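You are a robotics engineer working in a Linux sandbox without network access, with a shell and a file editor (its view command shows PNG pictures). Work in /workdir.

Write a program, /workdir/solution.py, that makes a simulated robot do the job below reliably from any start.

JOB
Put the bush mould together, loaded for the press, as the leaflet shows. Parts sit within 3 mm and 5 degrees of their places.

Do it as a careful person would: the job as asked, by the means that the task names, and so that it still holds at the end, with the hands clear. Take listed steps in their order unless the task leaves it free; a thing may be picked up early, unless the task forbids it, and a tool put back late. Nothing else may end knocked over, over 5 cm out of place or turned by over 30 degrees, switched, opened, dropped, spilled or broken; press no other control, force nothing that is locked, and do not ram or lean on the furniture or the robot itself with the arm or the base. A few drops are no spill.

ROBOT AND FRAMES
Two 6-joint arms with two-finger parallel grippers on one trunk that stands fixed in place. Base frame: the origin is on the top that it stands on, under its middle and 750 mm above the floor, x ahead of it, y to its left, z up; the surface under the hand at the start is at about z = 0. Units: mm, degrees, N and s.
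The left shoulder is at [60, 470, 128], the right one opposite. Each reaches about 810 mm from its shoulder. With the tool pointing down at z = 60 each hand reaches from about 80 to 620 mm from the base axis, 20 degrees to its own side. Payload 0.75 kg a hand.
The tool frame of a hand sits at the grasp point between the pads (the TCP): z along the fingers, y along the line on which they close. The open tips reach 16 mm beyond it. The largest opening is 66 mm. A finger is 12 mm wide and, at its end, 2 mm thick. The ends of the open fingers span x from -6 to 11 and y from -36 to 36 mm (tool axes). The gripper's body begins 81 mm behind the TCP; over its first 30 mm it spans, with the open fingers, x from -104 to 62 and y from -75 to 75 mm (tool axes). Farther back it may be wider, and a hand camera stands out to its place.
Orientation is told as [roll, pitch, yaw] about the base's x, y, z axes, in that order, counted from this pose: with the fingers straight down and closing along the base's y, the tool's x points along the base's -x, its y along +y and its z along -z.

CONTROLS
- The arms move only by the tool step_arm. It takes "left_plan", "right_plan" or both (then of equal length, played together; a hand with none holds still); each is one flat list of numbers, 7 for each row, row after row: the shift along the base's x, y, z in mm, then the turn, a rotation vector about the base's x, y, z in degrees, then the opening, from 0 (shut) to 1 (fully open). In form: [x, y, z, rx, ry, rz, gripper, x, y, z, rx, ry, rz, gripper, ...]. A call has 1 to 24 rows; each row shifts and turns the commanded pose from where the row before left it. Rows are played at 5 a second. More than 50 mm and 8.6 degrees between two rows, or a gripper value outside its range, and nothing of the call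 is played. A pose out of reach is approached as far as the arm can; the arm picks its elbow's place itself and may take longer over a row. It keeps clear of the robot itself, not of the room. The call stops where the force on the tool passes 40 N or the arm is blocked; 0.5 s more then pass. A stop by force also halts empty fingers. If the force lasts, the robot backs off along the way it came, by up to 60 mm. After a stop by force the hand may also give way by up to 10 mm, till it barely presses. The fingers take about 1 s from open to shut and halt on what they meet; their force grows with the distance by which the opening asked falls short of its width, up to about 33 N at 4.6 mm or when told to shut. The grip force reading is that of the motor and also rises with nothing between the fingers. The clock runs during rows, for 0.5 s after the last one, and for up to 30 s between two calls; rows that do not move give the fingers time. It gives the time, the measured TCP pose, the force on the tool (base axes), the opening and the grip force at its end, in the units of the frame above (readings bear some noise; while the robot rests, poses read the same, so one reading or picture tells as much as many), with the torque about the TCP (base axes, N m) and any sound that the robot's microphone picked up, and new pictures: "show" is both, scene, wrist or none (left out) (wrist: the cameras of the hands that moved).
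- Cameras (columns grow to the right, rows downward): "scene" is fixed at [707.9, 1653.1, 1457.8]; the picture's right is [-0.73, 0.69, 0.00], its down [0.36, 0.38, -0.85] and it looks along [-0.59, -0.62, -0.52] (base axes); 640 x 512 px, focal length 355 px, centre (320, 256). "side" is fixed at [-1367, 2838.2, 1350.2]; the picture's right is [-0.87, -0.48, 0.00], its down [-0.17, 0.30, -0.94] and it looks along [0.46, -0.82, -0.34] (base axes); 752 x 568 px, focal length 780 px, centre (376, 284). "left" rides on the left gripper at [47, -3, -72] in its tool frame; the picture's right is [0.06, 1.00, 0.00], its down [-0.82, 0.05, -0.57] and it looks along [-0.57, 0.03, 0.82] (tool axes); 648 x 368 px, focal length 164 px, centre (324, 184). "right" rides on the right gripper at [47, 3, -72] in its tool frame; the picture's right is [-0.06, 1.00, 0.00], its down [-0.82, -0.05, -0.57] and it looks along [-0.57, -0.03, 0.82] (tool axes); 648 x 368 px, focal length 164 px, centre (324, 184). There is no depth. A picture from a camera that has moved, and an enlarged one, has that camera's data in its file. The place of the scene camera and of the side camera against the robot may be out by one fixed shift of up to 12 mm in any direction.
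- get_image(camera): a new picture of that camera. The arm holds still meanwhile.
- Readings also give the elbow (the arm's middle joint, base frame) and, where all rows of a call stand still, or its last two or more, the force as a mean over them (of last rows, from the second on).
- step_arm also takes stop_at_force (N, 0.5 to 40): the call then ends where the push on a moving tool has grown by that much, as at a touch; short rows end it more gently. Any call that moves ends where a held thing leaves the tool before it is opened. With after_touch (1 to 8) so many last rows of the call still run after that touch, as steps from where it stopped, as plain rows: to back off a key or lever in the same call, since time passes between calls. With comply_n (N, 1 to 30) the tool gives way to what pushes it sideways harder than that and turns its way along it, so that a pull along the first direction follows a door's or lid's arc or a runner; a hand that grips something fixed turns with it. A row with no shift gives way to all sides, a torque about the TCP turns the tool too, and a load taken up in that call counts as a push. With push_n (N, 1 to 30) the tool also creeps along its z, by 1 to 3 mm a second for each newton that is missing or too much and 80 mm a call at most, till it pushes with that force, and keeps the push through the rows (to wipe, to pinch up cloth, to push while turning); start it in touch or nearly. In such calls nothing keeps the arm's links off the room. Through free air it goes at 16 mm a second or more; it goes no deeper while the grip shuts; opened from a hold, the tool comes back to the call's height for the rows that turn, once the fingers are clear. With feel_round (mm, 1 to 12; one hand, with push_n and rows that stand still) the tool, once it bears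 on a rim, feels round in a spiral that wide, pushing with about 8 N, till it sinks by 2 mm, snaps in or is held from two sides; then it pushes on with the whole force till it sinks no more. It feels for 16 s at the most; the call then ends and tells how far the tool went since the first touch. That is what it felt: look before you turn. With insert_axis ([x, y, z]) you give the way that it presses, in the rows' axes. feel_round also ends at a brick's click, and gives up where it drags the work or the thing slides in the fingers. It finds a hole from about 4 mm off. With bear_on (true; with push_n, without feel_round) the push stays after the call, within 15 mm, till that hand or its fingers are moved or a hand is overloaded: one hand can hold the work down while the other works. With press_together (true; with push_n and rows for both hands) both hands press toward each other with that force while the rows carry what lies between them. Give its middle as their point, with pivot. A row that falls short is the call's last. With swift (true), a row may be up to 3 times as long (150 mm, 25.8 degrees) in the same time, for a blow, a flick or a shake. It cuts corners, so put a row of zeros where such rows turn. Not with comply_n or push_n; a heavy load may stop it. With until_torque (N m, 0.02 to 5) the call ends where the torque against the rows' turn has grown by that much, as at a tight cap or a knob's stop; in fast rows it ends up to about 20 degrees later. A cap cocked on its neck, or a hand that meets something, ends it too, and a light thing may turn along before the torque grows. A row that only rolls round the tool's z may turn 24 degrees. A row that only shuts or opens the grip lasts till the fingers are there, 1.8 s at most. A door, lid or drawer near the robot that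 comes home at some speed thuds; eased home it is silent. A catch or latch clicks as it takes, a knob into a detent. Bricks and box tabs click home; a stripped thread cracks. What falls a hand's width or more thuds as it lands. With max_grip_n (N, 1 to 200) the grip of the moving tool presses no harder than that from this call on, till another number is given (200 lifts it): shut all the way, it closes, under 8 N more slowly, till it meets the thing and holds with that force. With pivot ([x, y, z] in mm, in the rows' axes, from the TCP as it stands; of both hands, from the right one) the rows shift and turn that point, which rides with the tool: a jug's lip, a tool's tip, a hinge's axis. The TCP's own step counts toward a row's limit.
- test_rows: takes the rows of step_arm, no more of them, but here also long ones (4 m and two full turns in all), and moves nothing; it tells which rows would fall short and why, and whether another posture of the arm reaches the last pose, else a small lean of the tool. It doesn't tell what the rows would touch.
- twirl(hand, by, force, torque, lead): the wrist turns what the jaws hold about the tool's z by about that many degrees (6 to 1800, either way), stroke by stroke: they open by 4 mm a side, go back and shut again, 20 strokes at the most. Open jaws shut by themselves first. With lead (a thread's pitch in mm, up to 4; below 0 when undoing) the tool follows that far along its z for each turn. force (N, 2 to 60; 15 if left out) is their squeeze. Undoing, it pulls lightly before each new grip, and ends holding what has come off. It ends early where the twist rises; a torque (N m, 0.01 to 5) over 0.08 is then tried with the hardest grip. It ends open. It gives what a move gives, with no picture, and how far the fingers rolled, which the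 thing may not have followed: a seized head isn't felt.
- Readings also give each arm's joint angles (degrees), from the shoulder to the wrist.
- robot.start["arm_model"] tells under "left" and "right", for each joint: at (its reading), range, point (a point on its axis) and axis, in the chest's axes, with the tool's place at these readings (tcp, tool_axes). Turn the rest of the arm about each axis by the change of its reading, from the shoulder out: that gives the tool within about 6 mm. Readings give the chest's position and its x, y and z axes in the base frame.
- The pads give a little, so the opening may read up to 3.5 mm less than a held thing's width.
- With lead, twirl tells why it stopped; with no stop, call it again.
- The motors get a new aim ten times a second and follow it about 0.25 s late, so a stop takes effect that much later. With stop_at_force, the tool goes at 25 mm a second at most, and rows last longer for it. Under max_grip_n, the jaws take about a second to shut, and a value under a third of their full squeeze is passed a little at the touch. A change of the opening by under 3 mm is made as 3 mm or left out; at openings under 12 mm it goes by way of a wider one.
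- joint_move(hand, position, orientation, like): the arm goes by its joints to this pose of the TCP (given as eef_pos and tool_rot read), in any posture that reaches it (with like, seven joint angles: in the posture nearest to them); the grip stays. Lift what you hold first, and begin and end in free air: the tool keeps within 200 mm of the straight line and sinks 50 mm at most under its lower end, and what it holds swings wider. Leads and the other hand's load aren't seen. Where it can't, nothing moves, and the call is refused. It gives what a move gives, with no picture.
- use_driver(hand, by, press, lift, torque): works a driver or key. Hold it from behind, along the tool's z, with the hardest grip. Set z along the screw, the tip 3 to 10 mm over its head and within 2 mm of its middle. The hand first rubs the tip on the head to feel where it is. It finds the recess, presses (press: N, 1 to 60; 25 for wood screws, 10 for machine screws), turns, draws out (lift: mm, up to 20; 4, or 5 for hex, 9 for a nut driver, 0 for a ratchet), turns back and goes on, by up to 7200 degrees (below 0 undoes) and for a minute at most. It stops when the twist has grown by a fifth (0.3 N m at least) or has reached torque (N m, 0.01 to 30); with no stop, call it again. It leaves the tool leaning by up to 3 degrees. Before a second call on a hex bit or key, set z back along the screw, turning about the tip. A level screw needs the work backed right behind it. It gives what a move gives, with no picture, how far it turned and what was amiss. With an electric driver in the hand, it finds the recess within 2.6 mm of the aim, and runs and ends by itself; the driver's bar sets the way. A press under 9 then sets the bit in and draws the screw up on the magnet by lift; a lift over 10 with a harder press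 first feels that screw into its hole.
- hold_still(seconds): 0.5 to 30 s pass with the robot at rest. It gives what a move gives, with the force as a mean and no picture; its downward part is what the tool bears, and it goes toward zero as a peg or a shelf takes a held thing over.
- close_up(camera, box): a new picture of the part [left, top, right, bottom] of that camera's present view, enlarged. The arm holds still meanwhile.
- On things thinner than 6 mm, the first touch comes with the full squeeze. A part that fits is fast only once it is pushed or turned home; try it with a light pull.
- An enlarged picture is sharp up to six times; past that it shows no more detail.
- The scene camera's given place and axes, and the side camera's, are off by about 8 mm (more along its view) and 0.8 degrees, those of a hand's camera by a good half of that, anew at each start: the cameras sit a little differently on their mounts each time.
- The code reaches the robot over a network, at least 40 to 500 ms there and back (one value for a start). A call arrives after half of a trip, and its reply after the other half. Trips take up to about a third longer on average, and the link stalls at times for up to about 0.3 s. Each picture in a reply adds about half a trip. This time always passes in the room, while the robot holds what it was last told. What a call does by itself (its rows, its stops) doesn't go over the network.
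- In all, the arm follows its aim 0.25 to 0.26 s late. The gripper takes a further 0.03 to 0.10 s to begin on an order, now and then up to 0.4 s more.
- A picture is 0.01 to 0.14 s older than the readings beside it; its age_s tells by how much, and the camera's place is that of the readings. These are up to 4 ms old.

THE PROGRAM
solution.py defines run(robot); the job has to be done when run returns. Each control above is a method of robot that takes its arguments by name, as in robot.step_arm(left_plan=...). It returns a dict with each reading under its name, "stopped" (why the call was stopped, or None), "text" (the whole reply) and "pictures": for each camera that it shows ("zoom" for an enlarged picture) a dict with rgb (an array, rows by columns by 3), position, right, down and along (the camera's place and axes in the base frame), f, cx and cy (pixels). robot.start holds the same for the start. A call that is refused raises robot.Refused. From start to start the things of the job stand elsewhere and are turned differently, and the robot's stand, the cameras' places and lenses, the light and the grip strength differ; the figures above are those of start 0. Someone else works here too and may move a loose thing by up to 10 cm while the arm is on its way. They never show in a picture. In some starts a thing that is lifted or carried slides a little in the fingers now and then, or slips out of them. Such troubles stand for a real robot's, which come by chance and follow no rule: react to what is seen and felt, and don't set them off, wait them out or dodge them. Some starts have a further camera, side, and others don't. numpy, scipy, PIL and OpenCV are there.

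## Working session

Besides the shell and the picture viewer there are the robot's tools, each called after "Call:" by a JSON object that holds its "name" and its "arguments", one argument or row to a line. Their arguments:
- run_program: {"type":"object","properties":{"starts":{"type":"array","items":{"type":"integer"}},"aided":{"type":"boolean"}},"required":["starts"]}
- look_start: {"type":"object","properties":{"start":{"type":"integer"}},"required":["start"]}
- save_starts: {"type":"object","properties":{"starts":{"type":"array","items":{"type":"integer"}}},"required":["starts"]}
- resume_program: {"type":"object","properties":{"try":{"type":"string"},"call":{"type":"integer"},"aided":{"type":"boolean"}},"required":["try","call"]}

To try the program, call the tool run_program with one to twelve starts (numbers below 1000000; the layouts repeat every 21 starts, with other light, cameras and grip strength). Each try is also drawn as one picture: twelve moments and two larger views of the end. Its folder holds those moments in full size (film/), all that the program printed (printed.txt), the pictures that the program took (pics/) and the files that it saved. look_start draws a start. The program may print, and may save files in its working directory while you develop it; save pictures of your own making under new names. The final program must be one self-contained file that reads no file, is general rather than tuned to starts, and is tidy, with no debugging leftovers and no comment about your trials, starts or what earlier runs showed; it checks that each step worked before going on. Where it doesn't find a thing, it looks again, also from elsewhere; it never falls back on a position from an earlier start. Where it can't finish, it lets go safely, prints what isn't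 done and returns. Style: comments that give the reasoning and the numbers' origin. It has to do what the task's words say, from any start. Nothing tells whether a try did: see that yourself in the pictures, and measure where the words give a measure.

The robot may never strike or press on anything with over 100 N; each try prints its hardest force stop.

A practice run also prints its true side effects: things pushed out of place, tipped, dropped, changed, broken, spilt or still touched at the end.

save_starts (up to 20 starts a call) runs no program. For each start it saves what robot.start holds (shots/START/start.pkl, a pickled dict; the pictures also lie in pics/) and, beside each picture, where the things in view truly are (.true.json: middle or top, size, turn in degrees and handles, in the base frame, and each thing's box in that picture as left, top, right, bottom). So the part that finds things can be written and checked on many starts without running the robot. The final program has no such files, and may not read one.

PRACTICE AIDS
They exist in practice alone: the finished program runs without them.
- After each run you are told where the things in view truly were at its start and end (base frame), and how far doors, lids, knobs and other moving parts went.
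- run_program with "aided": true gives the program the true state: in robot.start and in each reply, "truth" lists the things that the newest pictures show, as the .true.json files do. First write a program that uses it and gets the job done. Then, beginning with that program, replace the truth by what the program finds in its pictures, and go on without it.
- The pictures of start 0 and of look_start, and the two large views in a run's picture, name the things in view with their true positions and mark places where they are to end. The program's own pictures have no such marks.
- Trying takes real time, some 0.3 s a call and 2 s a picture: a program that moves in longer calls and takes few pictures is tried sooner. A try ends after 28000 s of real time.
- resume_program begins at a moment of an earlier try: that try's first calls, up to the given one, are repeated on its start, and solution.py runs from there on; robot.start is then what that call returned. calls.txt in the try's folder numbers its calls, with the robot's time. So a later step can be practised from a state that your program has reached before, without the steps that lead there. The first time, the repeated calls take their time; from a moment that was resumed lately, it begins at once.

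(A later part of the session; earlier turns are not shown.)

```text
[ 537 1190s]     step off 0.50 z 42.8 [-0.2  0.3  0.4] deg [-0.3  0.4 -0.7] mm F [ 0.2 -0.2  1.2] 
[ 538 1190s]     step off 0.29 z 40.3 [-0.  -0.2  0. ] deg [ 0.1  0.2 -0.1] mm F [2.2 0.8 2.2] 
[ 540 1192s]     step off 1.54 z 23.7 [ 0.3 -0.2 -0. ] deg [1.5 0.  1.7] mm F [1.  0.8 2.7] 
[ 541 1193s]     step off 0.50 z 21.2 [ 0.2  0.1 -0. ] deg [ 0.5 -0.3 -0.7] mm F [-0.9 -0.9  2.4] 
[ 542 1195s]   picked: opening 55.7 off [0.3 0.2 0.1] deg [ 0.2 -0.  -1.1] mm
[ 545 1203s]   in hand [-0.  -0.  -0.2] deg [-0.  -0.1 -0.7] mm
[ 545 1204s]   aim: base [0.1 0.2 0.2] deg [-0.3  0.6  0.4] mm #52 merits 0.73/157 0.74/457 [77. 25. 68. -2. 87. -9.]
[ 548 1210s]     step off 0.69 z 108.8 [-0.2 -0.3  0.3] deg [-0.1 -0.4 -0.8] mm F [ 0.9  1.3 -0.8] 
[ 549 1212s]     step off 1.51 z 105.1 [-0.2 -0.2  0.3] deg [-0.9  1.  -1.5] mm F [ 1.4  2.9 -1.5] 
[ 550 1213s]     step off 1.51 z 104.7 [-0.7 -0.2 -0.1] deg [-1.1 -0.7 -1.9] mm F [-1.5 -2.5 -3.8] 
[ 551 1214s]     step off 1.49 z 103.6 [-0.8 -0.1 -0.1] deg [-0.7 -0.9 -3. ] mm F [-4.2 -6.5 -5.1] 
[ 552 1215s]     step off 1.43 z 103.3 [-0.4 -0.6  0.2] deg [ 0.8  0.8 -3.2] mm F [-1.6 -2.5 -2.3] 
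[ 553 1216s]     step off 1.35 z 103.0 [-0.8 -0.1 -0.1] deg [-0.9 -0.6 -3.5] mm F [-4.5 -7.3 -5. ] 
[ 554 1218s]     step off 1.27 z 103.1 [-0.3 -0.5 -0. ] deg [ 0.7  1.  -3.5] mm F [-0.8 -1.7 -3. ] 
[ 555 1219s]     step off 0.89 z 102.8 [-0.7 -0.1 -0.1] deg [-0.6 -0.2 -3.8] mm F [-3.8 -7.4 -5.3] 
[ 556 1221s]     step off 2.02 z 102.3 [-0.3 -0.5  0.2] deg [1.  1.3 2. ] mm F [ 0.4  1.5 -0.8] (0,)
[ 557 1229s]     step off 0.53 z 96.9 [-0.4 -0.3  0.2] deg [-0.2  0.4 -2.9] mm F [ 0.8  2.6 -1.1] (np.int64(4),)
[ 557 1229s]   enter: True
[ 558 1236s]     slide z 89.1 [ 0.4 -0.   0.2] deg [0.9 0.6 2.2] mm F [ 1.   2.2 -1.2] (0,)
[ 559 1243s]     slide z 88.0 [ 0.4 -0.   0.2] deg [0.9 0.6 2.5] mm F [ 0.7  1.8 -1.2] (0,)
[ 560 1250s]     slide z 84.8 [0.1 0.1 0.2] deg [ 0.7  0.1 -0.8] mm F [1.  0.6 2. ] (4,)
[ 560 1250s]   lower: True [0.1 0.1 0.2] deg [ 0.5  0.3 -0.8] mm F [1.  0.6 2. ]
[ 565 1268s]   SITS plunger plate [-0.3 -0.   0.2] deg [ 0.2  0.3 -0.4] mm home 0.84 raised 0.85
[ 565 1268s]        #53 merits 0.52/460 0.84/212
The mould is together and loaded.
[ 568 1274s] end

start 9: the program ran to its end; ended at 939 s after 495 calls; force stops 0; side effects: none; picture: runs/023_start9/film.png
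truly, at the start (base frame, mm): mould base middle [230.0, -73.0, 12.0], turned -82.0 degrees; guide pin middle [348.0, 32.0, 50.0], turned -87.0 degrees; guide pin middle [360.0, -176.0, 50.0], turned -87.0 degrees; core pin middle [315.0, 244.0, 20.0], turned 143.0 degrees; inner tube middle [413.0, -79.0, 12.0], turned -169.0 degrees; outer shell middle [135.0, 40.0, 12.0], turned 82.0 degrees; core pin middle [222.0, -264.0, 20.0], turned 49.0 degrees; inner tube middle [159.0, 214.0, 12.0], turned -102.0 degrees; outer shell middle [409.0, 263.0, 12.0], turned 7.0 degrees; core pin middle [208.0, -217.0, 20.0], turned 130.0 degrees; inner tube middle [86.0, -6.0, 12.0], turned -37.0 degrees; outer shell middle [216.0, 185.0, 12.0], turned -112.0 degrees; cavity plate middle [69.0, -206.0, 12.0], turned -76.0 degrees; pot plate middle [287.0, -335.0, 10.0], turned -90.0 degrees; rubber charge middle [346.0, 113.0, 6.0], turned -36.0 degrees; rubber charge middle [400.0, 192.0, 6.0], turned -70.0 degrees
truly, at the end (base frame, mm): mould base middle [230.0, -73.0, 12.0], turned -82.0 degrees; guide pin middle [218.0, 11.0, 51.0], turned -98.0 degrees; guide pin middle [242.0, -159.0, 51.0], turned -77.0 degrees; core pin middle [236.0, -120.0, 27.0], turned 64.0 degrees; outer shell middle [236.0, -120.0, 36.0], turned 49.0 degrees; core pin middle [230.0, -73.0, 27.0], turned 74.0 degrees; inner tube middle [230.0, -73.0, 36.0], turned -20.0 degrees; outer shell middle [223.0, -28.0, 36.0], turned -48.0 degrees; core pin middle [224.0, -27.0, 27.0], turned 153.0 degrees; outer shell middle [230.0, -74.0, 36.0], turned -131.0 degrees; cavity plate middle [230.0, -74.0, 36.0], turned -82.0 degrees; pot plate middle [230.0, -74.0, 58.0], turned -82.0 degrees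; rubber charge middle [235.0, -103.0, 58.0], turned -82.0 degrees; rubber charge middle [226.0, -45.0, 58.0], turned -82.0 degrees; plunger plate middle [230.0, -74.0, 75.0], turned -82.0 degrees; set button middle [251.0, 371.0, 6.0], turned -105.0 degrees
6 1078s]     step off 0.84 z 21.7 [ 0.  -0.1  0.1] deg [0.4 0.7 1.8] mm F [ 0.9 -0.4  1.9] 
[ 457 1079s]     step off 0.27 z 19.4 [ 0.  -0.1 -0. ] deg [-0.2 -0.2 -0.5] mm F [ 0.9 -0.6  2.1] 
[ 458 1081s]   picked: opening 27.4 off [-0.1 -0.   0.1] deg [ 0.2  0.  -1.6] mm
[ 460 1088s]   in hand [ 0.1 -0.1 -0.2] deg [-0.2  0.1  0.2] mm
[ 460 1089s]   aim: base [ 0.2 -0.7  0.2] deg [-0.2 -1.5 -1. ] mm #43 merits 0.68/89 0.71/169 0.78/109 [72. 43. 46.  0. 89. -8.]
[ 462 1093s]     step off 0.82 z 87.8 [ 0.3 -0.1 -0. ] deg [-0.6  0.5 -1.7] mm F [-0.6  0.1  1.3] 
[ 463 1094s]     step off 0.58 z 85.9 [ 0.4 -0.   0. ] deg [-0.3  0.3 -0.7] mm F [-1.5  3.1  1.2] 
[ 467 1104s]   SITS rubber charge [0.  0.  0.1] deg [-0.7 -0.4 -0. ] mm home 0.82 raised 0.83
[ 467 1104s]        #44 merits 0.70/568 0.76/288 0.82/96
[ 467 1104s] PLAN plunger plate 0.0 right from [ 380. -366.] ease 21.1/21.2 lean 0 
[ 470 1113s]   look [ 0.5 -0.1  0.1] deg [1.  2.7 0.1] mm #45 merits 0.76/161
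[ 472 1115s]     step off 0.84 z 43.2 [ 0.   0.2 -0.1] deg [-0.7  0.4  0.1] mm F [ 1.2 -0.3  2.1] 
[ 473 1116s]     step off 0.64 z 39.8 [-0.1  0.  -0.2] deg [ 0.6  0.3 -0.3] mm F [0.6 0.3 2.9] 
[ 475 1118s]     step off 0.17 z 22.0 [-0.1 -0.  -0.2] deg [-0.2 -0.   0.4] mm F [ 0.8 -0.5  1.8] 
[ 476 1119s]   picked: opening 55.9 off [-0.   0.2 -0.1] deg [-0.2  0.  -0.5] mm
[ 478 1128s]     travel off [-0.8  0.1  0.2] deg [-2.9  0.9 -6.9] mm
[ 479 1129s]   in hand [-0.   0.2  0. ] deg [ 0.2  0.  -0.6] mm
[ 479 1129s]   aim: base [0.  0.1 0.3] deg [-0.6 -0.4  0. ] mm #46 merits 0.81/153 0.70/460 [ 84.   7.  96.  -0.  79. -16.]
[ 482 1136s]     step off 1.07 z 109.1 [-0.1  0.5  0. ] deg [ 0.2 -1.  -0.8] mm F [-0.4 -0.5 -1.5] 
[ 483 1137s]     step off 0.84 z 106.4 [-0.3  0.6 -0.3] deg [ 0.2 -0.6 -0.5] mm F [-0.7 -0.8 -2.7] 
[ 484 1143s]     step off 1.58 z 102.6 [0.2 0.7 0.1] deg [-0.5  1.2  0.7] mm F [-0.2  0.8 -0.7] (0,)
[ 485 1154s]     step off 0.87 z 100.5 [0.2 0.1 0.1] deg [0.3 0.7 0.4] mm F [ 0.   0.9 -1.7] (np.int64(0),)
[ 485 1154s]   enter: True
[ 486 1164s]     slide z 91.5 [0.3 0.  0. ] deg [0.5 1.  1. ] mm F [-0.2  0.3 -1.9] (0,)
[ 487 1171s]     slide z 86.0 [0.2 0.  0. ] deg [0.  1.2 0.1] mm F [ 0.2  0.5 -1.4] (0,)
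[ 487 1171s]   lower: True [0.2 0.  0. ] deg [0.2 1.5 0.1] mm F [ 0.2  0.5 -1.4]
[ 492 1189s]   SITS plunger plate [-0.4  0.   0.3] deg [ 0.1  0.5 -0. ] mm home 0.86 raised 0.86
[ 492 1189s]        #47 merits 0.59/494 0.86/245
The mould is together and loaded.
[ 495 1194s] end

start 10: the program ran to its end; ended at 1096 s after 548 calls; force stops 0; side effects: none; picture: runs/023_start10/film.png
truly, at the start (base frame, mm): mould base middle [253.0, 23.0, 12.0], turned -102.0 degrees; guide pin middle [412.0, 86.0, 50.0], turned -92.0 degrees; guide pin middle [406.0, -121.0, 50.0], turned -92.0 degrees; core pin middle [463.0, 272.0, 20.0], turned -66.0 degrees; inner tube middle [380.0, 196.0, 12.0], turned -156.0 degrees; outer shell middle [94.0, 101.0, 12.0], turned -31.0 degrees; core pin middle [397.0, -179.0, 20.0], turned -55.0 degrees; inner tube middle [303.0, 399.0, 12.0], turned -144.0 degrees; outer shell middle [120.0, 31.0, 12.0], turned 11.0 degrees; core pin middle [62.0, -37.0, 20.0], turned -179.0 degrees; inner tube middle [207.0, 345.0, 12.0], turned 160.0 degrees; outer shell middle [307.0, 219.0, 12.0], turned 22.0 degrees; cavity plate middle [199.0, -228.0, 12.0], turned -99.0 degrees; pot plate middle [39.0, -187.0, 10.0], turned 115.0 degrees; rubber charge middle [60.0, 186.0, 6.0], turned 157.0 degrees; rubber charge middle [228.0, 195.0, 6.0], turned -70.0 degrees
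truly, at the end (base frame, mm): mould base middle [253.0, 23.0, 12.0], turned -102.0 degrees; guide pin middle [271.0, 106.0, 51.0], turned -94.0 degrees; guide pin middle [235.0, -62.0, 51.0], turned -78.0 degrees; core pin middle [243.0, -23.0, 27.0], turned -77.0 degrees; inner tube middle [244.0, -23.0, 36.0], turned 149.0 degrees; outer shell middle [253.0, 23.0, 36.0], turned -11.0 degrees; core pin middle [263.0, 69.0, 27.0], turned 117.0 degrees; inner tube middle [263.0, 69.0, 36.0], turned 127.0 degrees; outer shell middle [243.0, -24.0, 36.0], turned 14.0 degrees; inner tube middle [253.0, 23.0, 36.0], turned 134.0 degrees; outer shell middle [263.0, 69.0, 36.0], turned -36.0 degrees; cavity plate middle [253.0, 22.0, 36.0], turned -102.0 degrees; pot plate middle [253.0, 22.0, 58.0], turned 78.0 degrees; rubber charge middle [248.0, -6.0, 58.0], turned 78.0 degrees; rubber charge middle [259.0, 50.0, 58.0], turned -102.0 degrees; plunger plate middle [253.0, 22.0, 75.0], turned 78.0 degrees
.6] mm #44 merits 0.74/82 0.72/164 0.68/90 [ 63.  19.  88.   5.  65. -41.]
[ 510 1333s]     step off 0.56 z 90.5 [-0.1  0.   0.2] deg [ 0.4  0.3 -0.5] mm F [-0.2 -0.4  1.9] 
[ 511 1335s]     step off 0.78 z 88.5 [-0.1  0.   0.3] deg [0.7 0.  0.5] mm F [ 0.6 -1.1  2.1] 
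[ 512 1336s]     step off 0.39 z 87.3 [-0.1  0.1 -0.3] deg [ 0.3 -0.1 -0.7] mm F [ 0.4 -0.1  2.1] 
[ 516 1344s]   SITS rubber charge [-0.  -0.  -0.1] deg [0.3 0.2 0.4] mm home 0.78 raised 0.76
[ 516 1344s]        #45 merits 0.81/529 0.84/274 0.78/96
[ 516 1344s] PLAN plunger plate 0.0 right from [ 386. -319.] ease 20.5/20.1 lean 0 
[ 519 1351s]   look [ 0.  -0.1  0.1] deg [ 0.7  1.5 -1.2] mm #46 merits 0.80/167
[ 521 1353s]     step off 1.11 z 44.1 [-0.1  0.   0.1] deg [-1.1  0.1 -0.1] mm F [1.2 0.2 2.2] 
[ 522 1354s]     step off 0.65 z 40.3 [-0.2  0.1  0.1] deg [-0.5  0.4 -1. ] mm F [0.5 0.6 3.1] 
[ 524 1356s]     step off 0.96 z 23.6 [ 0.2  0.  -0.1] deg [ 1.  -0.2  0.8] mm F [-0.5  1.2  1.8] 
[ 525 1357s]     step off 0.88 z 23.3 [ 0.3  0.  -0.1] deg [ 0.9 -0.2  0.5] mm F [1.4 0.7 2. ] 
[ 526 1358s]     step off 0.86 z 22.3 [ 0.2  0.2 -0.1] deg [-0.6 -0.7 -0.6] mm F [2.  0.3 1.9] 
[ 527 1359s]   picked: opening 55.9 off [ 0.   0.4 -0.1] deg [-0.2 -0.  -1.1] mm
[ 530 1366s]   in hand [-0.1  0.2 -0.1] deg [ 0.  -0.1 -0.6] mm
[ 530 1366s]   aim: base [-0.   0.2  0. ] deg [-0.2 -2.4  0. ] mm #47 merits 0.77/159 0.75/497 [82. 36. 49.  2. 96.  4.]
[ 533 1372s]     step off 0.86 z 109.6 [-0.1 -0.4 -0.2] deg [-0.1  0.8  0.4] mm F [ 0.2 -0.6 -1.5] 
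[ 534 1373s]     step off 0.16 z 106.8 [-0.3 -0.4 -0. ] deg [-0.1  0.2  0.6] mm F [ 0.6  0.7 -1. ] 
[ 535 1378s]     step off 0.38 z 100.0 [-0.2 -0.4  0. ] deg [-0.5  0.2 -1.2] mm F [ 1.8  4.9 -1.1] (0,)
[ 535 1378s]   enter: True
[ 536 1385s]     slide z 91.1 [ 0.3  0.2 -0.2] deg [0.3 0.3 1.2] mm F [0.8 1.9 0. ] (0,)
[ 537 1393s]     slide z 87.4 [ 0.6  0.  -0.1] deg [0.1 1.  2.2] mm F [3.3 4.9 4. ] (0,)
[ 538 1399s]     slide z 87.6 [ 0.5 -0.  -0. ] deg [0.  0.9 2.4] mm F [-1.7 -6.3 -1.6] (0,)
[ 539 1405s]     slide z 87.3 [ 0.5 -0.  -0. ] deg [0.  1.  2.1] mm F [-1.3 -0.3  3.7] (4,)
[ 540 1411s]     slide z 87.2 [ 0.5 -0.  -0. ] deg [0. 1. 2.] mm F [-2.  -5.   7.8] (8,)
[ 540 1411s]   lower: True [ 0.5 -0.  -0. ] deg [-0.2  1.1  2. ] mm F [-2.  -5.   7.8]
[ 545 1431s]   SITS plunger plate [-0.2 -0.2 -0.1] deg [-0.3 -0.2 -0.2] mm home 0.84 raised 0.84
[ 545 1431s]        #48 merits 0.60/473 0.84/222
The mould is together and loaded.
[ 548 1436s] end

start 11: the program ran to its end; ended at 910 s after 508 calls; force stops 0; side effects: none; picture: runs/023_start11/film.png
truly, at the start (base frame, mm): mould base middle [230.0, 26.0, 12.0], turned -97.0 degrees; guide pin middle [379.0, 126.0, 50.0], turned -86.0 degrees; guide pin middle [395.0, -82.0, 50.0], turned -86.0 degrees; core pin middle [155.0, 216.0, 20.0], turned 63.0 degrees; inner tube middle [143.0, 113.0, 12.0], turned -164.0 degrees; outer shell middle [273.0, 317.0, 12.0], turned 161.0 degrees; core pin middle [311.0, 13.0, 20.0], turned 118.0 degrees; inner tube middle [207.0, 182.0, 12.0], turned 165.0 degrees; outer shell middle [422.0, 383.0, 12.0], turned 50.0 degrees; core pin middle [541.0, -277.0, 20.0], turned 75.0 degrees; inner tube middle [401.0, 228.0, 12.0], turned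 86.0 degrees; outer shell middle [323.0, 218.0, 12.0], turned 54.0 degrees; cavity plate middle [172.0, -283.0, 12.0], turned 162.0 degrees; pot plate middle [119.0, -48.0, 10.0], turned -90.0 degrees; rubber charge middle [28.0, 139.0, 6.0], turned 118.0 degrees; rubber charge middle [3.0, 218.0, 6.0], turned -112.0 degrees
truly, at the end (base frame, mm): mould base middle [230.0, 26.0, 12.0], turned -97.0 degrees; guide pin middle [240.0, 111.0, 51.0], turned -108.0 degrees; guide pin middle [220.0, -60.0, 51.0], turned -78.0 degrees; core pin middle [224.0, -20.0, 27.0], turned 27.0 degrees; inner tube middle [235.0, 73.0, 36.0], turned -172.0 degrees; outer shell middle [235.0, 72.0, 36.0], turned 103.0 degrees; core pin middle [230.0, 26.0, 27.0], turned 110.0 degrees; inner tube middle [230.0, 26.0, 36.0], turned 158.0 degrees; outer shell middle [230.0, 25.0, 36.0], turned -3.0 degrees; core pin middle [235.0, 73.0, 27.0], turned 38.0 degrees; inner tube middle [224.0, -20.0, 36.0], turned 18.0 degrees; outer shell middle [225.0, -21.0, 36.0], turned -1.0 degrees; cavity plate middle [230.0, 26.0, 36.0], turned -97.0 degrees; pot plate middle [229.0, 26.0, 58.0], turned -96.0 degrees; rubber charge middle [233.0, 54.0, 58.0], turned 84.0 degrees; rubber charge middle [227.0, -3.0, 58.0], turned -96.0 degrees
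 look [0.1 0.  0. ] deg [ 0.1 -0.6 -1.6] mm #42 merits 0.83/106
[ 468 1118s]     step off 0.88 z 33.8 [-0.2 -0.  -0. ] deg [-0.8 -0.3  0.3] mm F [-0.2 -0.7  2.8] 
[ 469 1119s]     step off 0.85 z 29.9 [ 0.  -0.5 -0.2] deg [ 0.7 -0.  -0.6] mm F [-0.4  0.4  1.7] 
[ 471 1120s]     step off 1.03 z 20.5 [-0.1 -0.1 -0.1] deg [-0.1 -1.   0.7] mm F [ 0.7 -0.8  2.1] 
[ 472 1122s]   picked: opening 27.6 off [ 0.   0.  -0.1] deg [ 0.2 -0.  -0.4] mm
[ 474 1130s]   in hand [ 0.   0.3 -0. ] deg [-0.2  0.1  0. ] mm
[ 474 1131s]   aim: base [-0.  -0.5  0.1] deg [-0.3 -1.  -0.8] mm #43 merits 0.64/94 0.66/145 0.69/83 [ 68.  23.  83.  -3.  76. -31.]
[ 476 1135s]     step off 0.26 z 90.0 [0.1 0.1 0.2] deg [-0.2 -0.1  0.5] mm F [ 0.4 -1.5  1.9] 
[ 477 1137s]     step off 0.22 z 86.1 [ 0.1 -0.1  0.1] deg [-0.2  0.1 -0.4] mm F [ 0.9 -2.6  2.2] 
[ 481 1145s]   SITS rubber charge [ 0.  0. -0.] deg [ 0.3 -0.1  0.2] mm home 0.80 raised 0.76
[ 481 1145s]        #44 merits 0.60/537 0.79/280 0.80/96
[ 481 1145s] PLAN plunger plate 0.0 right from [ 367. -273.] ease 20.9/20.7 lean 0 
[ 484 1152s]   look [ 0.2 -0.1 -0.1] deg [ 0.6  1.9 -0.1] mm #45 merits 0.76/157
[ 486 1155s]     step off 0.84 z 43.8 [ 0.1  0.2 -0. ] deg [ 0.5  0.7 -0.4] mm F [ 0.6 -0.3  2.5] 
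[ 487 1156s]     step off 0.60 z 41.5 [-0.1 -0.  -0.1] deg [ 0.1 -0.6  0.3] mm F [1.3 0.8 2.2] 
[ 489 1158s]     step off 0.27 z 23.0 [-0.1 -0.   0. ] deg [0.1 0.3 0.2] mm F [0.2 0.3 1.9] 
[ 490 1159s]   picked: opening 55.7 off [-0.3 -0.1 -0. ] deg [0. 0. 0.] mm
[ 493 1167s]   in hand [ 0. -0.  0.] deg [-0.  -0.  -0.8] mm
[ 493 1167s]   aim: base [-0.   0.1  0.2] deg [ 0.3 -0.7 -1.5] mm #46 merits 0.78/150 0.68/416 [86. 33. 54.  1. 90.  5.]
[ 496 1173s]     step off 0.83 z 107.4 [-0.5  0.1 -0. ] deg [-0.7  0.  -1.2] mm F [ 0.1 -1.4 -2.6] 
[ 497 1174s]     step off 0.80 z 107.1 [-0.5  0.1 -0. ] deg [-0.7 -0.   1.5] mm F [-0.8 -1.6 -2.8] 
[ 498 1178s]     step off 0.94 z 99.2 [-0.2 -0.5  0.2] deg [-0.5  0.8 -1.4] mm F [ 1.1  4.4 -1.9] (0,)
[ 498 1178s]   enter: True
[ 499 1186s]     slide z 88.8 [ 0.1 -0.2  0.2] deg [-0.5  0.1 -0.4] mm F [ 1.1  3.6 -0.2] (0,)
[ 500 1193s]     slide z 85.9 [ 0.2 -0.2  0.2] deg [-0.7  0.2  1.2] mm F [ 0.6  3.2 -0.6] (0,)
[ 500 1193s]   lower: True [ 0.2 -0.2  0.2] deg [-1.   0.6  1.2] mm F [ 0.6  3.2 -0.6]
[ 505 1210s]   SITS plunger plate [-0.4  0.1  0.3] deg [ 0.2  0.  -0.2] mm home 0.83 raised 0.84
[ 505 1211s]        #47 merits 0.60/503 0.83/261
The mould is together and loaded.
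[ 508 1216s] end

start 13: the program ran to its end; ended at 1202 s after 632 calls; force stops 0; side effects: none; picture: runs/023_start13/film.png
truly, at the start (base frame, mm): mould base middle [250.0, 16.0, 12.0], turned -93.0 degrees; guide pin middle [365.0, 124.0, 50.0], turned -90.0 degrees; guide pin middle [365.0, -84.0, 50.0], turned -90.0 degrees; core pin middle [289.0, -127.0, 20.0], turned -14.0 degrees; outer shell middle [95.0, -57.0, 12.0], turned -35.0 degrees; inner tube middle [369.0, 176.0, 12.0], turned -98.0 degrees; outer shell middle [110.0, 321.0, 12.0], turned 152.0 degrees; inner tube middle [303.0, 334.0, 12.0], turned -56.0 degrees; outer shell middle [378.0, 352.0, 12.0], turned 26.0 degrees; cavity plate middle [65.0, -241.0, 12.0], turned 155.0 degrees; pot plate middle [260.0, -276.0, 10.0], turned -80.0 degrees; rubber charge middle [289.0, 277.0, 6.0], turned -36.0 degrees; rubber charge middle [85.0, 189.0, 6.0], turned -44.0 degrees; plunger plate middle [440.0, -326.0, 11.0], turned 170.0 degrees; pin block middle [365.0, 20.0, 10.0], turned -90.0 degrees; leaflet middle [551.0, 3.0, 133.0], turned -93.0 degrees
truly, at the end (base frame, mm): mould base middle [250.0, 16.0, 12.0], turned -93.0 degrees; guide pin middle [254.0, 101.0, 51.0], turned -105.0 degrees; guide pin middle [245.0, -71.0, 51.0], turned -82.0 degrees; core pin middle [253.0, 63.0, 27.0], turned 12.0 degrees; outer shell middle [247.0, -31.0, 36.0], turned -37.0 degrees; core pin middle [250.0, 16.0, 27.0], turned 145.0 degrees; inner tube middle [250.0, 16.0, 36.0], turned -72.0 degrees; core pin middle [248.0, -31.0, 27.0], turned 123.0 degrees; inner tube middle [248.0, -31.0, 36.0], turned -118.0 degrees; outer shell middle [250.0, 15.0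, 36.0], turned -24.0 degrees; cavity plate middle [250.0, 16.0, 36.0], turned 87.0 degrees; pot plate middle [249.0, 15.0, 58.0], turned -93.0 degrees; rubber charge middle [252.0, 43.0, 58.0], turned -93.0 degrees; rubber charge middle [248.0, -14.0, 58.0], turned -93.0 degrees; plunger plate middle [249.0, 14.0, 75.0], turned -93.0 degrees; set button middle [251.0, 407.0, 6.0], turned -80.0 degrees
f 0.53 z 83.5 [0.1 0.1 0. ] deg [ 0.3 -0.5 -3.2] mm F [ 0.6 -1.9  2. ] 
[ 598 1438s]   SITS rubber charge [-0.  -0.   0.1] deg [0.2 0.6 0.2] mm home 0.80 raised 0.81
[ 598 1438s]        #50 merits 0.72/554 0.77/281 0.80/101
[ 598 1438s] PLAN plunger plate 0.0 right from [ 433. -324.] ease 20.8/20.5 lean 0 
[ 601 1444s]   look [0.  0.1 0.1] deg [ 3.1  0.4 -0.8] mm #51 merits 0.84/165
[ 603 1446s]     step off 0.35 z 42.8 [-0.2  0.  -0.1] deg [-0.3  0.2 -0. ] mm F [0.  0.3 2.1] 
[ 604 1447s]     step off 0.51 z 39.6 [ 0.3  0.4 -0.1] deg [-0.2  0.3 -0.2] mm F [0.9 0.6 3.3] 
[ 606 1449s]     step off 1.75 z 22.6 [ 0.1 -0.2  0.2] deg [ 1.  -1.4  1.2] mm F [ 1.7 -0.7  3.2] 
[ 607 1450s]     step off 1.86 z 20.2 [-0.4  0.2  0.1] deg [-1.4 -1.  -1.2] mm F [-0.2  0.8  0.5] 
[ 608 1451s]     step off 2.00 z 19.1 [-0.2  0.3 -0.2] deg [-1.9 -0.  -2.3] mm F [-2.5 -0.8  1.4] 
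[ 609 1451s]     step off 2.61 z 18.9 [ 0.  -0.8  0.1] deg [ 2.   1.3 -2.5] mm F [ 1.7 -1.   1.8] 
[ 610 1453s]   picked: opening 55.7 off [0.2 0.8 0.4] deg [ 2.  -0.  -2.6] mm
[ 612 1461s]     travel off [0.7 0.  0.2] deg [-2.4  1.7  6. ] mm
[ 613 1461s]   in hand [-0.   0.  -0.4] deg [ 0.4 -0.1 -1.4] mm
[ 613 1462s]   aim: base [ 0. -0. -0.] deg [ 0.7 -0.1 -1.1] mm #52 merits 0.77/153 0.77/457 [85. 29. 59. -3. 87. -5.]
[ 616 1468s]     step off 0.21 z 106.7 [-0.1 -0.3  0. ] deg [-0.2  0.2  0.8] mm F [ 0.6  0.1 -1.8] 
[ 617 1469s]     step off 0.94 z 101.5 [-0.4 -0.2 -0. ] deg [-0.5 -0.7 -1.4] mm F [ 0.8 -0.2 -2.6] 
[ 618 1472s]     step off 0.63 z 99.6 [-0.2 -0.4  0.2] deg [-0.4  0.  -3.2] mm F [ 1.3  4.1 -0.6] 
[ 619 1480s]     step off 0.84 z 98.6 [-0.  -0.6 -0.1] deg [-0.3  0.8  1.5] mm F [1.2 3.  0.2] (0,)
[ 620 1489s]     step off 1.24 z 92.3 [-0.  -0.6 -0. ] deg [-1.3  0.2 -3.8] mm F [ 2.3  6.6 -1.8] (np.int64(0),)
[ 620 1489s]   enter: True
[ 621 1499s]     slide z 84.8 [ 0.4 -0.4 -0.1] deg [-0.8  0.4  2.4] mm F [1.9 6.2 1.4] (0,)
[ 622 1508s]     slide z 85.1 [ 0.3 -0.  -0.1] deg [-0.9 -0.   2.7] mm F [-3.2 -8.4 -6.3] (0,)
[ 623 1516s]     slide z 84.2 [ 0.4  0.  -0.2] deg [-0.8  0.7  1.8] mm F [-0.7 -0.5  0.5] (4,)
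[ 624 1526s]     slide z 83.7 [ 0.4 -0.2 -0.2] deg [-0.9  0.9  1.2] mm F [-1.1 -3.   5.7] (8,)
[ 624 1526s]   lower: True [ 0.4 -0.2 -0.2] deg [-1.6  1.   1.2] mm F [-1.1 -3.   5.7]
[ 629 1543s]   SITS plunger plate [-0.2 -0.3 -0.2] deg [ 0.1 -0.3 -0.2] mm home 0.85 raised 0.86
[ 629 1543s]        #53 merits 0.63/462 0.85/215
The mould is together and loaded.
[ 632 1548s] end

start 15: the program ran to its end; ended at 1011 s after 508 calls; force stops 0; side effects: none; picture: runs/023_start15/film.png
truly, at the start (base frame, mm): mould base middle [249.0, 9.0, 12.0], turned -86.0 degrees; guide pin middle [365.0, 124.0, 50.0], turned -90.0 degrees; guide pin middle [365.0, -84.0, 50.0], turned -90.0 degrees; core pin middle [331.0, 41.0, 20.0], turned 37.0 degrees; inner tube middle [287.0, 187.0, 12.0], turned -94.0 degrees; outer shell middle [226.0, 237.0, 12.0], turned -107.0 degrees; core pin middle [454.0, -304.0, 20.0], turned 125.0 degrees; inner tube middle [346.0, 257.0, 12.0], turned 110.0 degrees; outer shell middle [230.0, 329.0, 12.0], turned -43.0 degrees; core pin middle [429.0, -70.0, 20.0], turned -102.0 degrees; inner tube middle [239.0, 154.0, 12.0], turned -92.0 degrees; outer shell middle [124.0, 236.0, 12.0], turned 59.0 degrees; cavity plate middle [63.0, -217.0, 12.0], turned -86.0 degrees; pot plate middle [228.0, -241.0, 10.0], turned -113.0 degrees; rubber charge middle [95.0, 25.0, 6.0], turned 38.0 degrees; rubber charge middle [130.0, 95.0, 6.0], turned 40.0 degrees
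truly, at the end (base frame, mm): mould base middle [249.0, 9.0, 12.0], turned -86.0 degrees; guide pin middle [244.0, 95.0, 51.0], turned -99.0 degrees; guide pin middle [255.0, -77.0, 51.0], turned -82.0 degrees; core pin middle [252.0, -38.0, 27.0], turned 14.0 degrees; inner tube middle [252.0, -38.0, 36.0], turned -133.0 degrees; outer shell middle [253.0, -38.0, 36.0], turned -144.0 degrees; inner tube middle [249.0, 9.0, 36.0], turned 80.0 degrees; outer shell middle [246.0, 56.0, 36.0], turned -100.0 degrees; core pin middle [247.0, 56.0, 27.0], turned -53.0 degrees; inner tube middle [247.0, 56.0, 36.0], turned -103.0 degrees; outer shell middle [249.0, 9.0, 36.0], turned 78.0 degrees; cavity plate middle [249.0, 9.0, 36.0], turned -86.0 degrees; pot plate middle [249.0, 9.0, 58.0], turned -86.0 degrees; rubber charge middle [248.0, 36.0, 58.0], turned 93.0 degrees; rubber charge middle [251.0, -20.0, 58.0], turned 94.0 degrees; plunger plate middle [249.0, 9.0, 75.0], turned -86.0 degrees
deg [ 0.  -0.4 -1.3] mm F [-0.1  0.2  1.4] 
[ 468 1221s]   picked: opening 27.5 off [ 0.1 -0.1 -0.2] deg [ 0.2 -0.  -1.8] mm
[ 470 1228s]   in hand [ 0.1  1.2 -0. ] deg [-0.3 -0.4 -1.7] mm
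[ 470 1229s]   aim: base [-0.3 -0.1  0.3] deg [ 0.4 -1.5 -0. ] mm #43 merits 0.65/91 0.70/174 0.74/102 [ 63.  15.  96.   8.  52. -32.]
[ 472 1235s]     step off 0.29 z 89.4 [-0.1  0.3  0.4] deg [ 0.2  0.1 -1. ] mm F [ 0.1 -0.1  2.6] 
[ 473 1236s]     step off 0.38 z 88.0 [ 0.   0.  -0.2] deg [ 0.4 -0.   0.5] mm F [ 0.  -0.7  2.9] 
[ 478 1251s]   SITS rubber charge [ 0.   0.  -0.2] deg [1.6 0.8 0. ] mm home 0.80 raised 0.80
[ 478 1251s]        #44 merits 0.70/576 0.79/288 0.80/96
[ 478 1251s] PLAN plunger plate 0.0 right from [ 383. -291.] ease 21.0/21.0 lean 0 
[ 481 1259s]   look [ 0.1 -0.1 -0.1] deg [ 1.5  1.3 -1.3] mm #45 merits 0.79/161
[ 483 1261s]     step off 0.34 z 43.2 [-0.1  0.2  0. ] deg [ 0.3  0.2 -0.8] mm F [ 1.6 -0.2  3. ] 
[ 484 1262s]     step off 0.25 z 41.1 [-0. -0. -0.] deg [-0.2 -0.1  0. ] mm F [1.6 1.7 1.5] 
[ 486 1264s]     step off 0.34 z 22.3 [-0.1 -0.2  0. ] deg [-0.4  0.2  0.2] mm F [ 2.  -0.5  1.5] 
[ 487 1267s]   picked: opening 55.8 off [-0.4 -0.2 -0.2] deg [-0.  0.  0.] mm
[ 490 1277s]   in hand [ 0.1  0.  -0. ] deg [ 0.1 -0.2 -0.6] mm
[ 490 1277s]   aim: base [-0.   0.1  0.3] deg [-0.1 -0.2 -0.3] mm #46 merits 0.81/154 0.81/418 [ 82.  23.  70.   2.  87. -12.]
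[ 493 1284s]     step off 1.12 z 108.5 [-0.1 -0.1  0.2] deg [-0.5  0.8 -1.4] mm F [ 0.7  3.4 -1.6] 
[ 494 1286s]     step off 0.45 z 108.2 [-0.2 -0.3 -0.2] deg [-0.   0.4  1.2] mm F [ 0.3  1.9 -2.2] 
[ 495 1291s]     step off 0.75 z 101.5 [-0.2 -0.3  0.2] deg [-0.4 -0.4 -0.4] mm F [ 1.8  6.5 -0.3] (0,)
[ 496 1300s]     step off 0.66 z 98.5 [-0.  -0.4  0.2] deg [-0.5 -0.1 -0.5] mm F [ 2.1  4.6 -1.7] (np.int64(0),)
[ 496 1300s]   enter: True
[ 497 1309s]     slide z 91.5 [-0.2 -0.3  0.1] deg [-0.1 -0.2  2.9] mm F [ 0.2  1.3 -0.5] (0,)
[ 498 1316s]     slide z 88.6 [-0.1 -0.3  0.1] deg [ 0.2 -0.1  2.7] mm F [ 0.4  1.2 -1.9] (0,)
[ 499 1323s]     slide z 88.2 [-0.2 -0.2  0. ] deg [ 0.1 -0.2  2.2] mm F [ 1.1  1.1 -1.4] (0,)
[ 500 1332s]     slide z 86.9 [-0.1 -0.2  0.1] deg [-0.4 -0.1  0.9] mm F [0.8 3.6 5. ] (4,)
[ 500 1332s]   lower: True [-0.1 -0.2  0.1] deg [-0.6 -0.1  0.9] mm F [0.8 3.6 5. ]
[ 505 1350s]   SITS plunger plate [-0.5  0.   0.1] deg [ 0.1  0.1 -0.5] mm home 0.85 raised 0.86
[ 505 1350s]        #47 merits 0.60/458 0.85/211
The mould is together and loaded.
[ 508 1355s] end

start 16: the program ran to its end; ended at 1268 s after 701 calls; force stops 0; side effects: none; picture: runs/023_start16/film.png
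truly, at the start (base frame, mm): mould base middle [305.0, -27.0, 12.0], turned -84.0 degrees; guide pin middle [415.0, 74.0, 50.0], turned -90.0 degrees; guide pin middle [415.0, -134.0, 50.0], turned -90.0 degrees; core pin middle [106.0, -45.0, 20.0], turned 160.0 degrees; inner tube middle [37.0, 71.0, 12.0], turned 42.0 degrees; outer shell middle [256.0, 170.0, 12.0], turned 106.0 degrees; core pin middle [363.0, -170.0, 20.0], turned 0.0 degrees; inner tube middle [219.0, -32.0, 12.0], turned -142.0 degrees; outer shell middle [174.0, 26.0, 12.0], turned 145.0 degrees; core pin middle [322.0, 148.0, 20.0], turned -74.0 degrees; inner tube middle [482.0, 316.0, 12.0], turned -179.0 degrees; outer shell middle [313.0, 269.0, 12.0], turned 78.0 degrees; cavity plate middle [99.0, -223.0, 12.0], turned 3.0 degrees; pot plate middle [296.0, -309.0, 10.0], turned -102.0 degrees; rubber charge middle [434.0, 234.0, 6.0], turned -102.0 degrees; rubber charge middle [153.0, 322.0, 6.0], turned -89.0 degrees
truly, at the end (base frame, mm): mould base middle [305.0, -27.0, 12.0], turned -84.0 degrees; guide pin middle [297.0, 58.0, 51.0], turned -97.0 degrees; guide pin middle [314.0, -113.0, 51.0], turned -76.0 degrees; outer shell middle [302.0, 19.0, 36.0], turned 105.0 degrees; inner tube middle [310.0, -74.0, 36.0], turned -135.0 degrees; outer shell middle [311.0, -75.0, 36.0], turned 162.0 degrees; core pin middle [310.0, -74.0, 27.0], turned -112.0 degrees; inner tube middle [305.0, -27.0, 36.0], turned 127.0 degrees; outer shell middle [305.0, -27.0, 36.0], turned 171.0 degrees; cavity plate middle [306.0, -27.0, 36.0], turned 96.0 degrees; pot plate middle [305.0, -28.0, 58.0], turned -84.0 degrees; rubber charge middle [309.0, -57.0, 58.0], turned -84.0 degrees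; rubber charge middle [302.0, 1.0, 58.0], turned -84.0 degrees; plunger plate middle [305.0, -28.0, 75.0], turned -84.0 degrees; set button middle [235.0, 357.0, 6.0], turned -40.0 degrees; set button middle [235.0, 421.0, 6.0], turned -65.0 degrees
4  2.7] 
[ 661 1638s]     step off 1.02 z 21.1 [ 0.2  0.2 -0. ] deg [ 0.4  0.9 -0.4] mm F [1.2 0.  2.8] 
[ 662 1640s]   picked: opening 27.4 off [-0.3 -0.2 -0.1] deg [-1.9  0.  -1.4] mm
[ 664 1649s]     travel off [-1.  -0.4 -0.4] deg [ 2.1  4.2 18. ] mm
[ 665 1650s]   in hand [ 0.  -0.2 -0.1] deg [-0.3  0.   0.4] mm
[ 665 1650s]   aim: base [-0.1 -0.6  0.2] deg [-0.3 -0.8 -0.8] mm #52 merits 0.72/93 0.74/169 0.71/94 [ 63.  37.  55.   0.  86. -18.]
[ 667 1654s]     step off 0.81 z 88.5 [ 0.1 -0.1  0.3] deg [ 0.3 -0.8 -1.3] mm F [-1.7  3.5  0. ] 
[ 668 1655s]     step off 0.59 z 85.8 [ 0.5 -0.   0. ] deg [-0.5  0.1 -1. ] mm F [ 0.1 -1.5  1.4] 
[ 671 1666s]     travel off [ 0.4  0.6 -0.2] deg [-1.7 -0.9 -7.8] mm
[ 672 1667s]   SITS rubber charge [ 0.  -0.  -0.1] deg [-0.6 -0.  -0. ] mm home 0.50 raised 0.59
[ 672 1667s]        #53 merits 0.69/592 0.80/310 0.50/101
[ 672 1667s] PLAN plunger plate 0.0 right from [ 447. -305.] ease 21.0/21.1 lean 0 
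[ 676 1676s]   look [ 0.4 -0.   0. ] deg [ 0.1  1.8 -0.3] mm #54 merits 0.77/167
[ 678 1678s]     step off 0.78 z 42.7 [ 0.1 -0.1 -0.1] deg [ 0.1 -0.8 -0.6] mm F [-0.4  1.6  2.1] 
[ 679 1678s]     step off 0.74 z 40.6 [ 0.1 -0.1 -0.1] deg [ 0.3 -0.7  0.3] mm F [-0.1  0.1  1.5] 
[ 681 1680s]     step off 0.96 z 21.6 [ 0.3 -0.  -0.2] deg [-0.7 -0.7 -0. ] mm F [1.1 0.6 2. ] 
[ 682 1682s]   picked: opening 55.7 off [-0.1  0.1 -0.3] deg [-0.6  0.  -0.3] mm
[ 685 1689s]   in hand [-0.   0.2  0.1] deg [ 0.3  0.1 -0.8] mm
[ 685 1689s]   aim: base [ 0.1 -0.   0.4] deg [-0.2  0.5 -0.5] mm #55 merits 0.79/159 0.74/605 [ 73.  18.  80.   4.  85. -18.]
[ 688 1695s]     step off 0.24 z 109.5 [ 0.1 -0.1  0.1] deg [0.  0.1 0.2] mm F [ 0.6  0.6 -1.7] 
[ 689 1696s]     step off 0.31 z 106.1 [-0.1  0.1 -0. ] deg [-0.   0.4 -0.3] mm F [-0.9 -1.4 -2. ] 
[ 690 1699s]     step off 1.27 z 100.1 [0.2 0.3 0.1] deg [-0.6  0.9 -1.2] mm F [ 1.4  1.7 -1.8] (0,)
[ 690 1699s]   enter: True
[ 691 1705s]     slide z 91.2 [ 0.4  0.1 -0.2] deg [-0.   0.   1.1] mm F [-0.7  0.7 -1.4] (0,)
[ 692 1711s]     slide z 86.9 [ 0.5  0.  -0.2] deg [-0.5  0.2  1.6] mm F [ 0.9  1.  -1.8] (0,)
[ 693 1718s]     slide z 86.0 [ 0.3  0.  -0. ] deg [-0.8  0.3  0.6] mm F [-4.1 -7.6 -4.1] (0,)
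[ 693 1718s]   lower: True [ 0.3  0.  -0. ] deg [-1.   0.8  0.6] mm F [-4.1 -7.6 -4.1]
[ 698 1732s]   SITS plunger plate [-0.4 -0.1  0.3] deg [ 0.3 -0.1 -0.2] mm home 0.84 raised 0.85
[ 698 1732s]        #56 merits 0.62/484 0.84/231
The mould is together and loaded.
[ 701 1736s] end

start 17: the program ran to its end; ended at 995 s after 513 calls; force stops 0; side effects: none; picture: runs/023_start17/film.png
truly, at the start (base frame, mm): mould base middle [272.0, -2.0, 12.0], turned -93.0 degrees; guide pin middle [425.0, 82.0, 50.0], turned -89.0 degrees; guide pin middle [429.0, -126.0, 50.0], turned -89.0 degrees; core pin middle [211.0, -141.0, 20.0], turned -35.0 degrees; inner tube middle [302.0, 295.0, 12.0], turned 56.0 degrees; outer shell middle [144.0, 219.0, 12.0], turned 142.0 degrees; inner tube middle [466.0, 291.0, 12.0], turned 53.0 degrees; outer shell middle [381.0, 339.0, 12.0], turned 105.0 degrees; core pin middle [366.0, 15.0, 20.0], turned -23.0 degrees; inner tube middle [321.0, 201.0, 12.0], turned -83.0 degrees; outer shell middle [107.0, 314.0, 12.0], turned -65.0 degrees; cavity plate middle [92.0, -208.0, 12.0], turned -88.0 degrees; pot plate middle [328.0, -308.0, 10.0], turned -79.0 degrees; rubber charge middle [161.0, 96.0, 6.0], turned 128.0 degrees; rubber charge middle [418.0, 163.0, 6.0], turned 138.0 degrees; plunger plate middle [437.0, -332.0, 11.0], turned -95.0 degrees
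truly, at the end (base frame, mm): mould base middle [272.0, -2.0, 12.0], turned -93.0 degrees; guide pin middle [277.0, 84.0, 51.0], turned -105.0 degrees; guide pin middle [267.0, -88.0, 51.0], turned -67.0 degrees; core pin middle [272.0, -2.0, 27.0], turned -36.0 degrees; inner tube middle [272.0, -2.0, 36.0], turned 21.0 degrees; outer shell middle [269.0, -49.0, 36.0], turned -65.0 degrees; core pin middle [275.0, 45.0, 27.0], turned -128.0 degrees; inner tube middle [274.0, 45.0, 36.0], turned -23.0 degrees; outer shell middle [272.0, -3.0, 36.0], turned 72.0 degrees; core pin middle [269.0, -49.0, 27.0], turned -69.0 degrees; inner tube middle [269.0, -50.0, 36.0], turned 47.0 degrees; outer shell middle [275.0, 45.0, 36.0], turned -49.0 degrees; cavity plate middle [272.0, -2.0, 36.0], turned -93.0 degrees; pot plate middle [271.0, -2.0, 58.0], turned -93.0 degrees; rubber charge middle [273.0, 26.0, 58.0], turned 87.0 degrees; rubber charge middle [270.0, -32.0, 58.0], turned 87.0 degrees
  0.1] deg [ 0.8  1.1 -1.4] mm F [ 1.5 -1.9  1.7] 
[ 474 1192s]     step off 2.25 z 83.6 [ 0.2  0.1 -0.2] deg [-2.2 -0.1 -2.9] mm F [-1.7  4.1 -0.1] 
[ 475 1193s]     step off 0.95 z 82.8 [ 0.1 -0.7  0.2] deg [ 0.6  0.2 -3.6] mm F [ 0.9 -1.9  1.4] 
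[ 476 1194s]     step off 0.62 z 82.5 [ 0.2 -0.4 -0.1] deg [-0.6  0.3 -4. ] mm F [-0.6  0.1 -0.1] 
[ 477 1196s]     step off 0.67 z 82.4 [ 0.3 -0.5 -0.2] deg [-0.3  0.5 -4. ] mm F [-3.   3.5 -0.4] 
[ 478 1197s]     step off 0.54 z 82.3 [ 0.3 -0.4 -0.2] deg [-0.2  0.4 -4.2] mm F [-1.2  4.3  0.5] 
[ 482 1216s]   SITS rubber charge [-0.  -0.   0.1] deg [-0.3  0.1 -0.1] mm home 0.70 raised 0.71
[ 482 1216s]        #46 merits 0.64/588 0.78/304 0.70/100
[ 482 1216s] PLAN plunger plate 0.0 right from [ 436. -330.] ease 21.1/21.1 lean 0 
[ 486 1225s]   look [ 0.7 -0.1  0.1] deg [0.1 0.6 0.5] mm #47 merits 0.75/169
[ 488 1228s]     step off 0.43 z 44.5 [0.1 0.2 0.1] deg [ 0.3  0.3 -0.3] mm F [0.4 0.1 2.9] 
[ 489 1228s]     step off 1.19 z 41.6 [0.1 0.1 0.1] deg [ 0.8 -1.  -0.2] mm F [0.5 0.5 3.1] 
[ 491 1230s]     step off 0.58 z 23.2 [-0.1 -0.1  0. ] deg [ 0.4 -0.4  0.2] mm F [0.7 0.5 3.1] 
[ 492 1232s]   picked: opening 55.6 off [-0.2  0.  -0.1] deg [-0.3  0.  -1.7] mm
[ 495 1239s]   in hand [-0.1  0.2 -0.2] deg [-0.1 -0.1 -0. ] mm
[ 495 1239s]   aim: base [-0.   0.1  0.3] deg [ 0.8 -0.5 -2. ] mm #48 merits 0.78/161 0.73/556 [81. 25. 67. -1. 86. -1.]
[ 498 1246s]     step off 0.88 z 106.4 [-0.2  0.1 -0.3] deg [-0.3  0.4 -0.8] mm F [ 0.3 -0.2 -2.3] 
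[ 499 1247s]     step off 0.68 z 103.0 [-0.1 -0.2 -0.1] deg [ 0.4  0.5 -1.2] mm F [ 1.2  2.8 -2.1] 
[ 500 1252s]     step off 1.17 z 99.7 [-0.1  0.1  0.2] deg [-0.8  0.4  0.5] mm F [-0.1  0.7 -1.4] (0,)
[ 501 1258s]     step off 1.06 z 96.9 [-0.2 -0.1  0.1] deg [-0.9  0.2 -0.3] mm F [ 2.1  0.8 -1.9] (np.int64(0),)
[ 501 1258s]   enter: True
[ 502 1266s]     slide z 89.7 [ 0.1 -0.   0.4] deg [-1.2  0.2  2.8] mm F [ 0.4  0.3 -2. ] (0,)
[ 503 1274s]     slide z 85.2 [0.2 0.  0.2] deg [-1.   0.6  2. ] mm F [ 0.1  0.4 -1.6] (0,)
[ 504 1281s]     slide z 84.8 [0.2 0.1 0.1] deg [-1.1  0.5  1.5] mm F [-1.8 -4.4  1.3] (0,)
[ 505 1290s]     slide z 84.6 [0.2 0.1 0.1] deg [-1.1  0.6  1.4] mm F [0.3 1.6 7.6] (4,)
[ 505 1290s]   lower: True [0.2 0.1 0.1] deg [-1.6  0.7  1.4] mm F [0.3 1.6 7.6]
[ 510 1308s]   SITS plunger plate [-0.6  0.2  0.3] deg [-0.2 -0.1 -0.5] mm home 0.83 raised 0.85
[ 510 1308s]        #49 merits 0.60/482 0.83/229
The mould is together and loaded.
[ 513 1313s] end

start 18: the program ran to its end; ended at 885 s after 514 calls; force stops 0; side effects: none; picture: runs/023_start18/film.png
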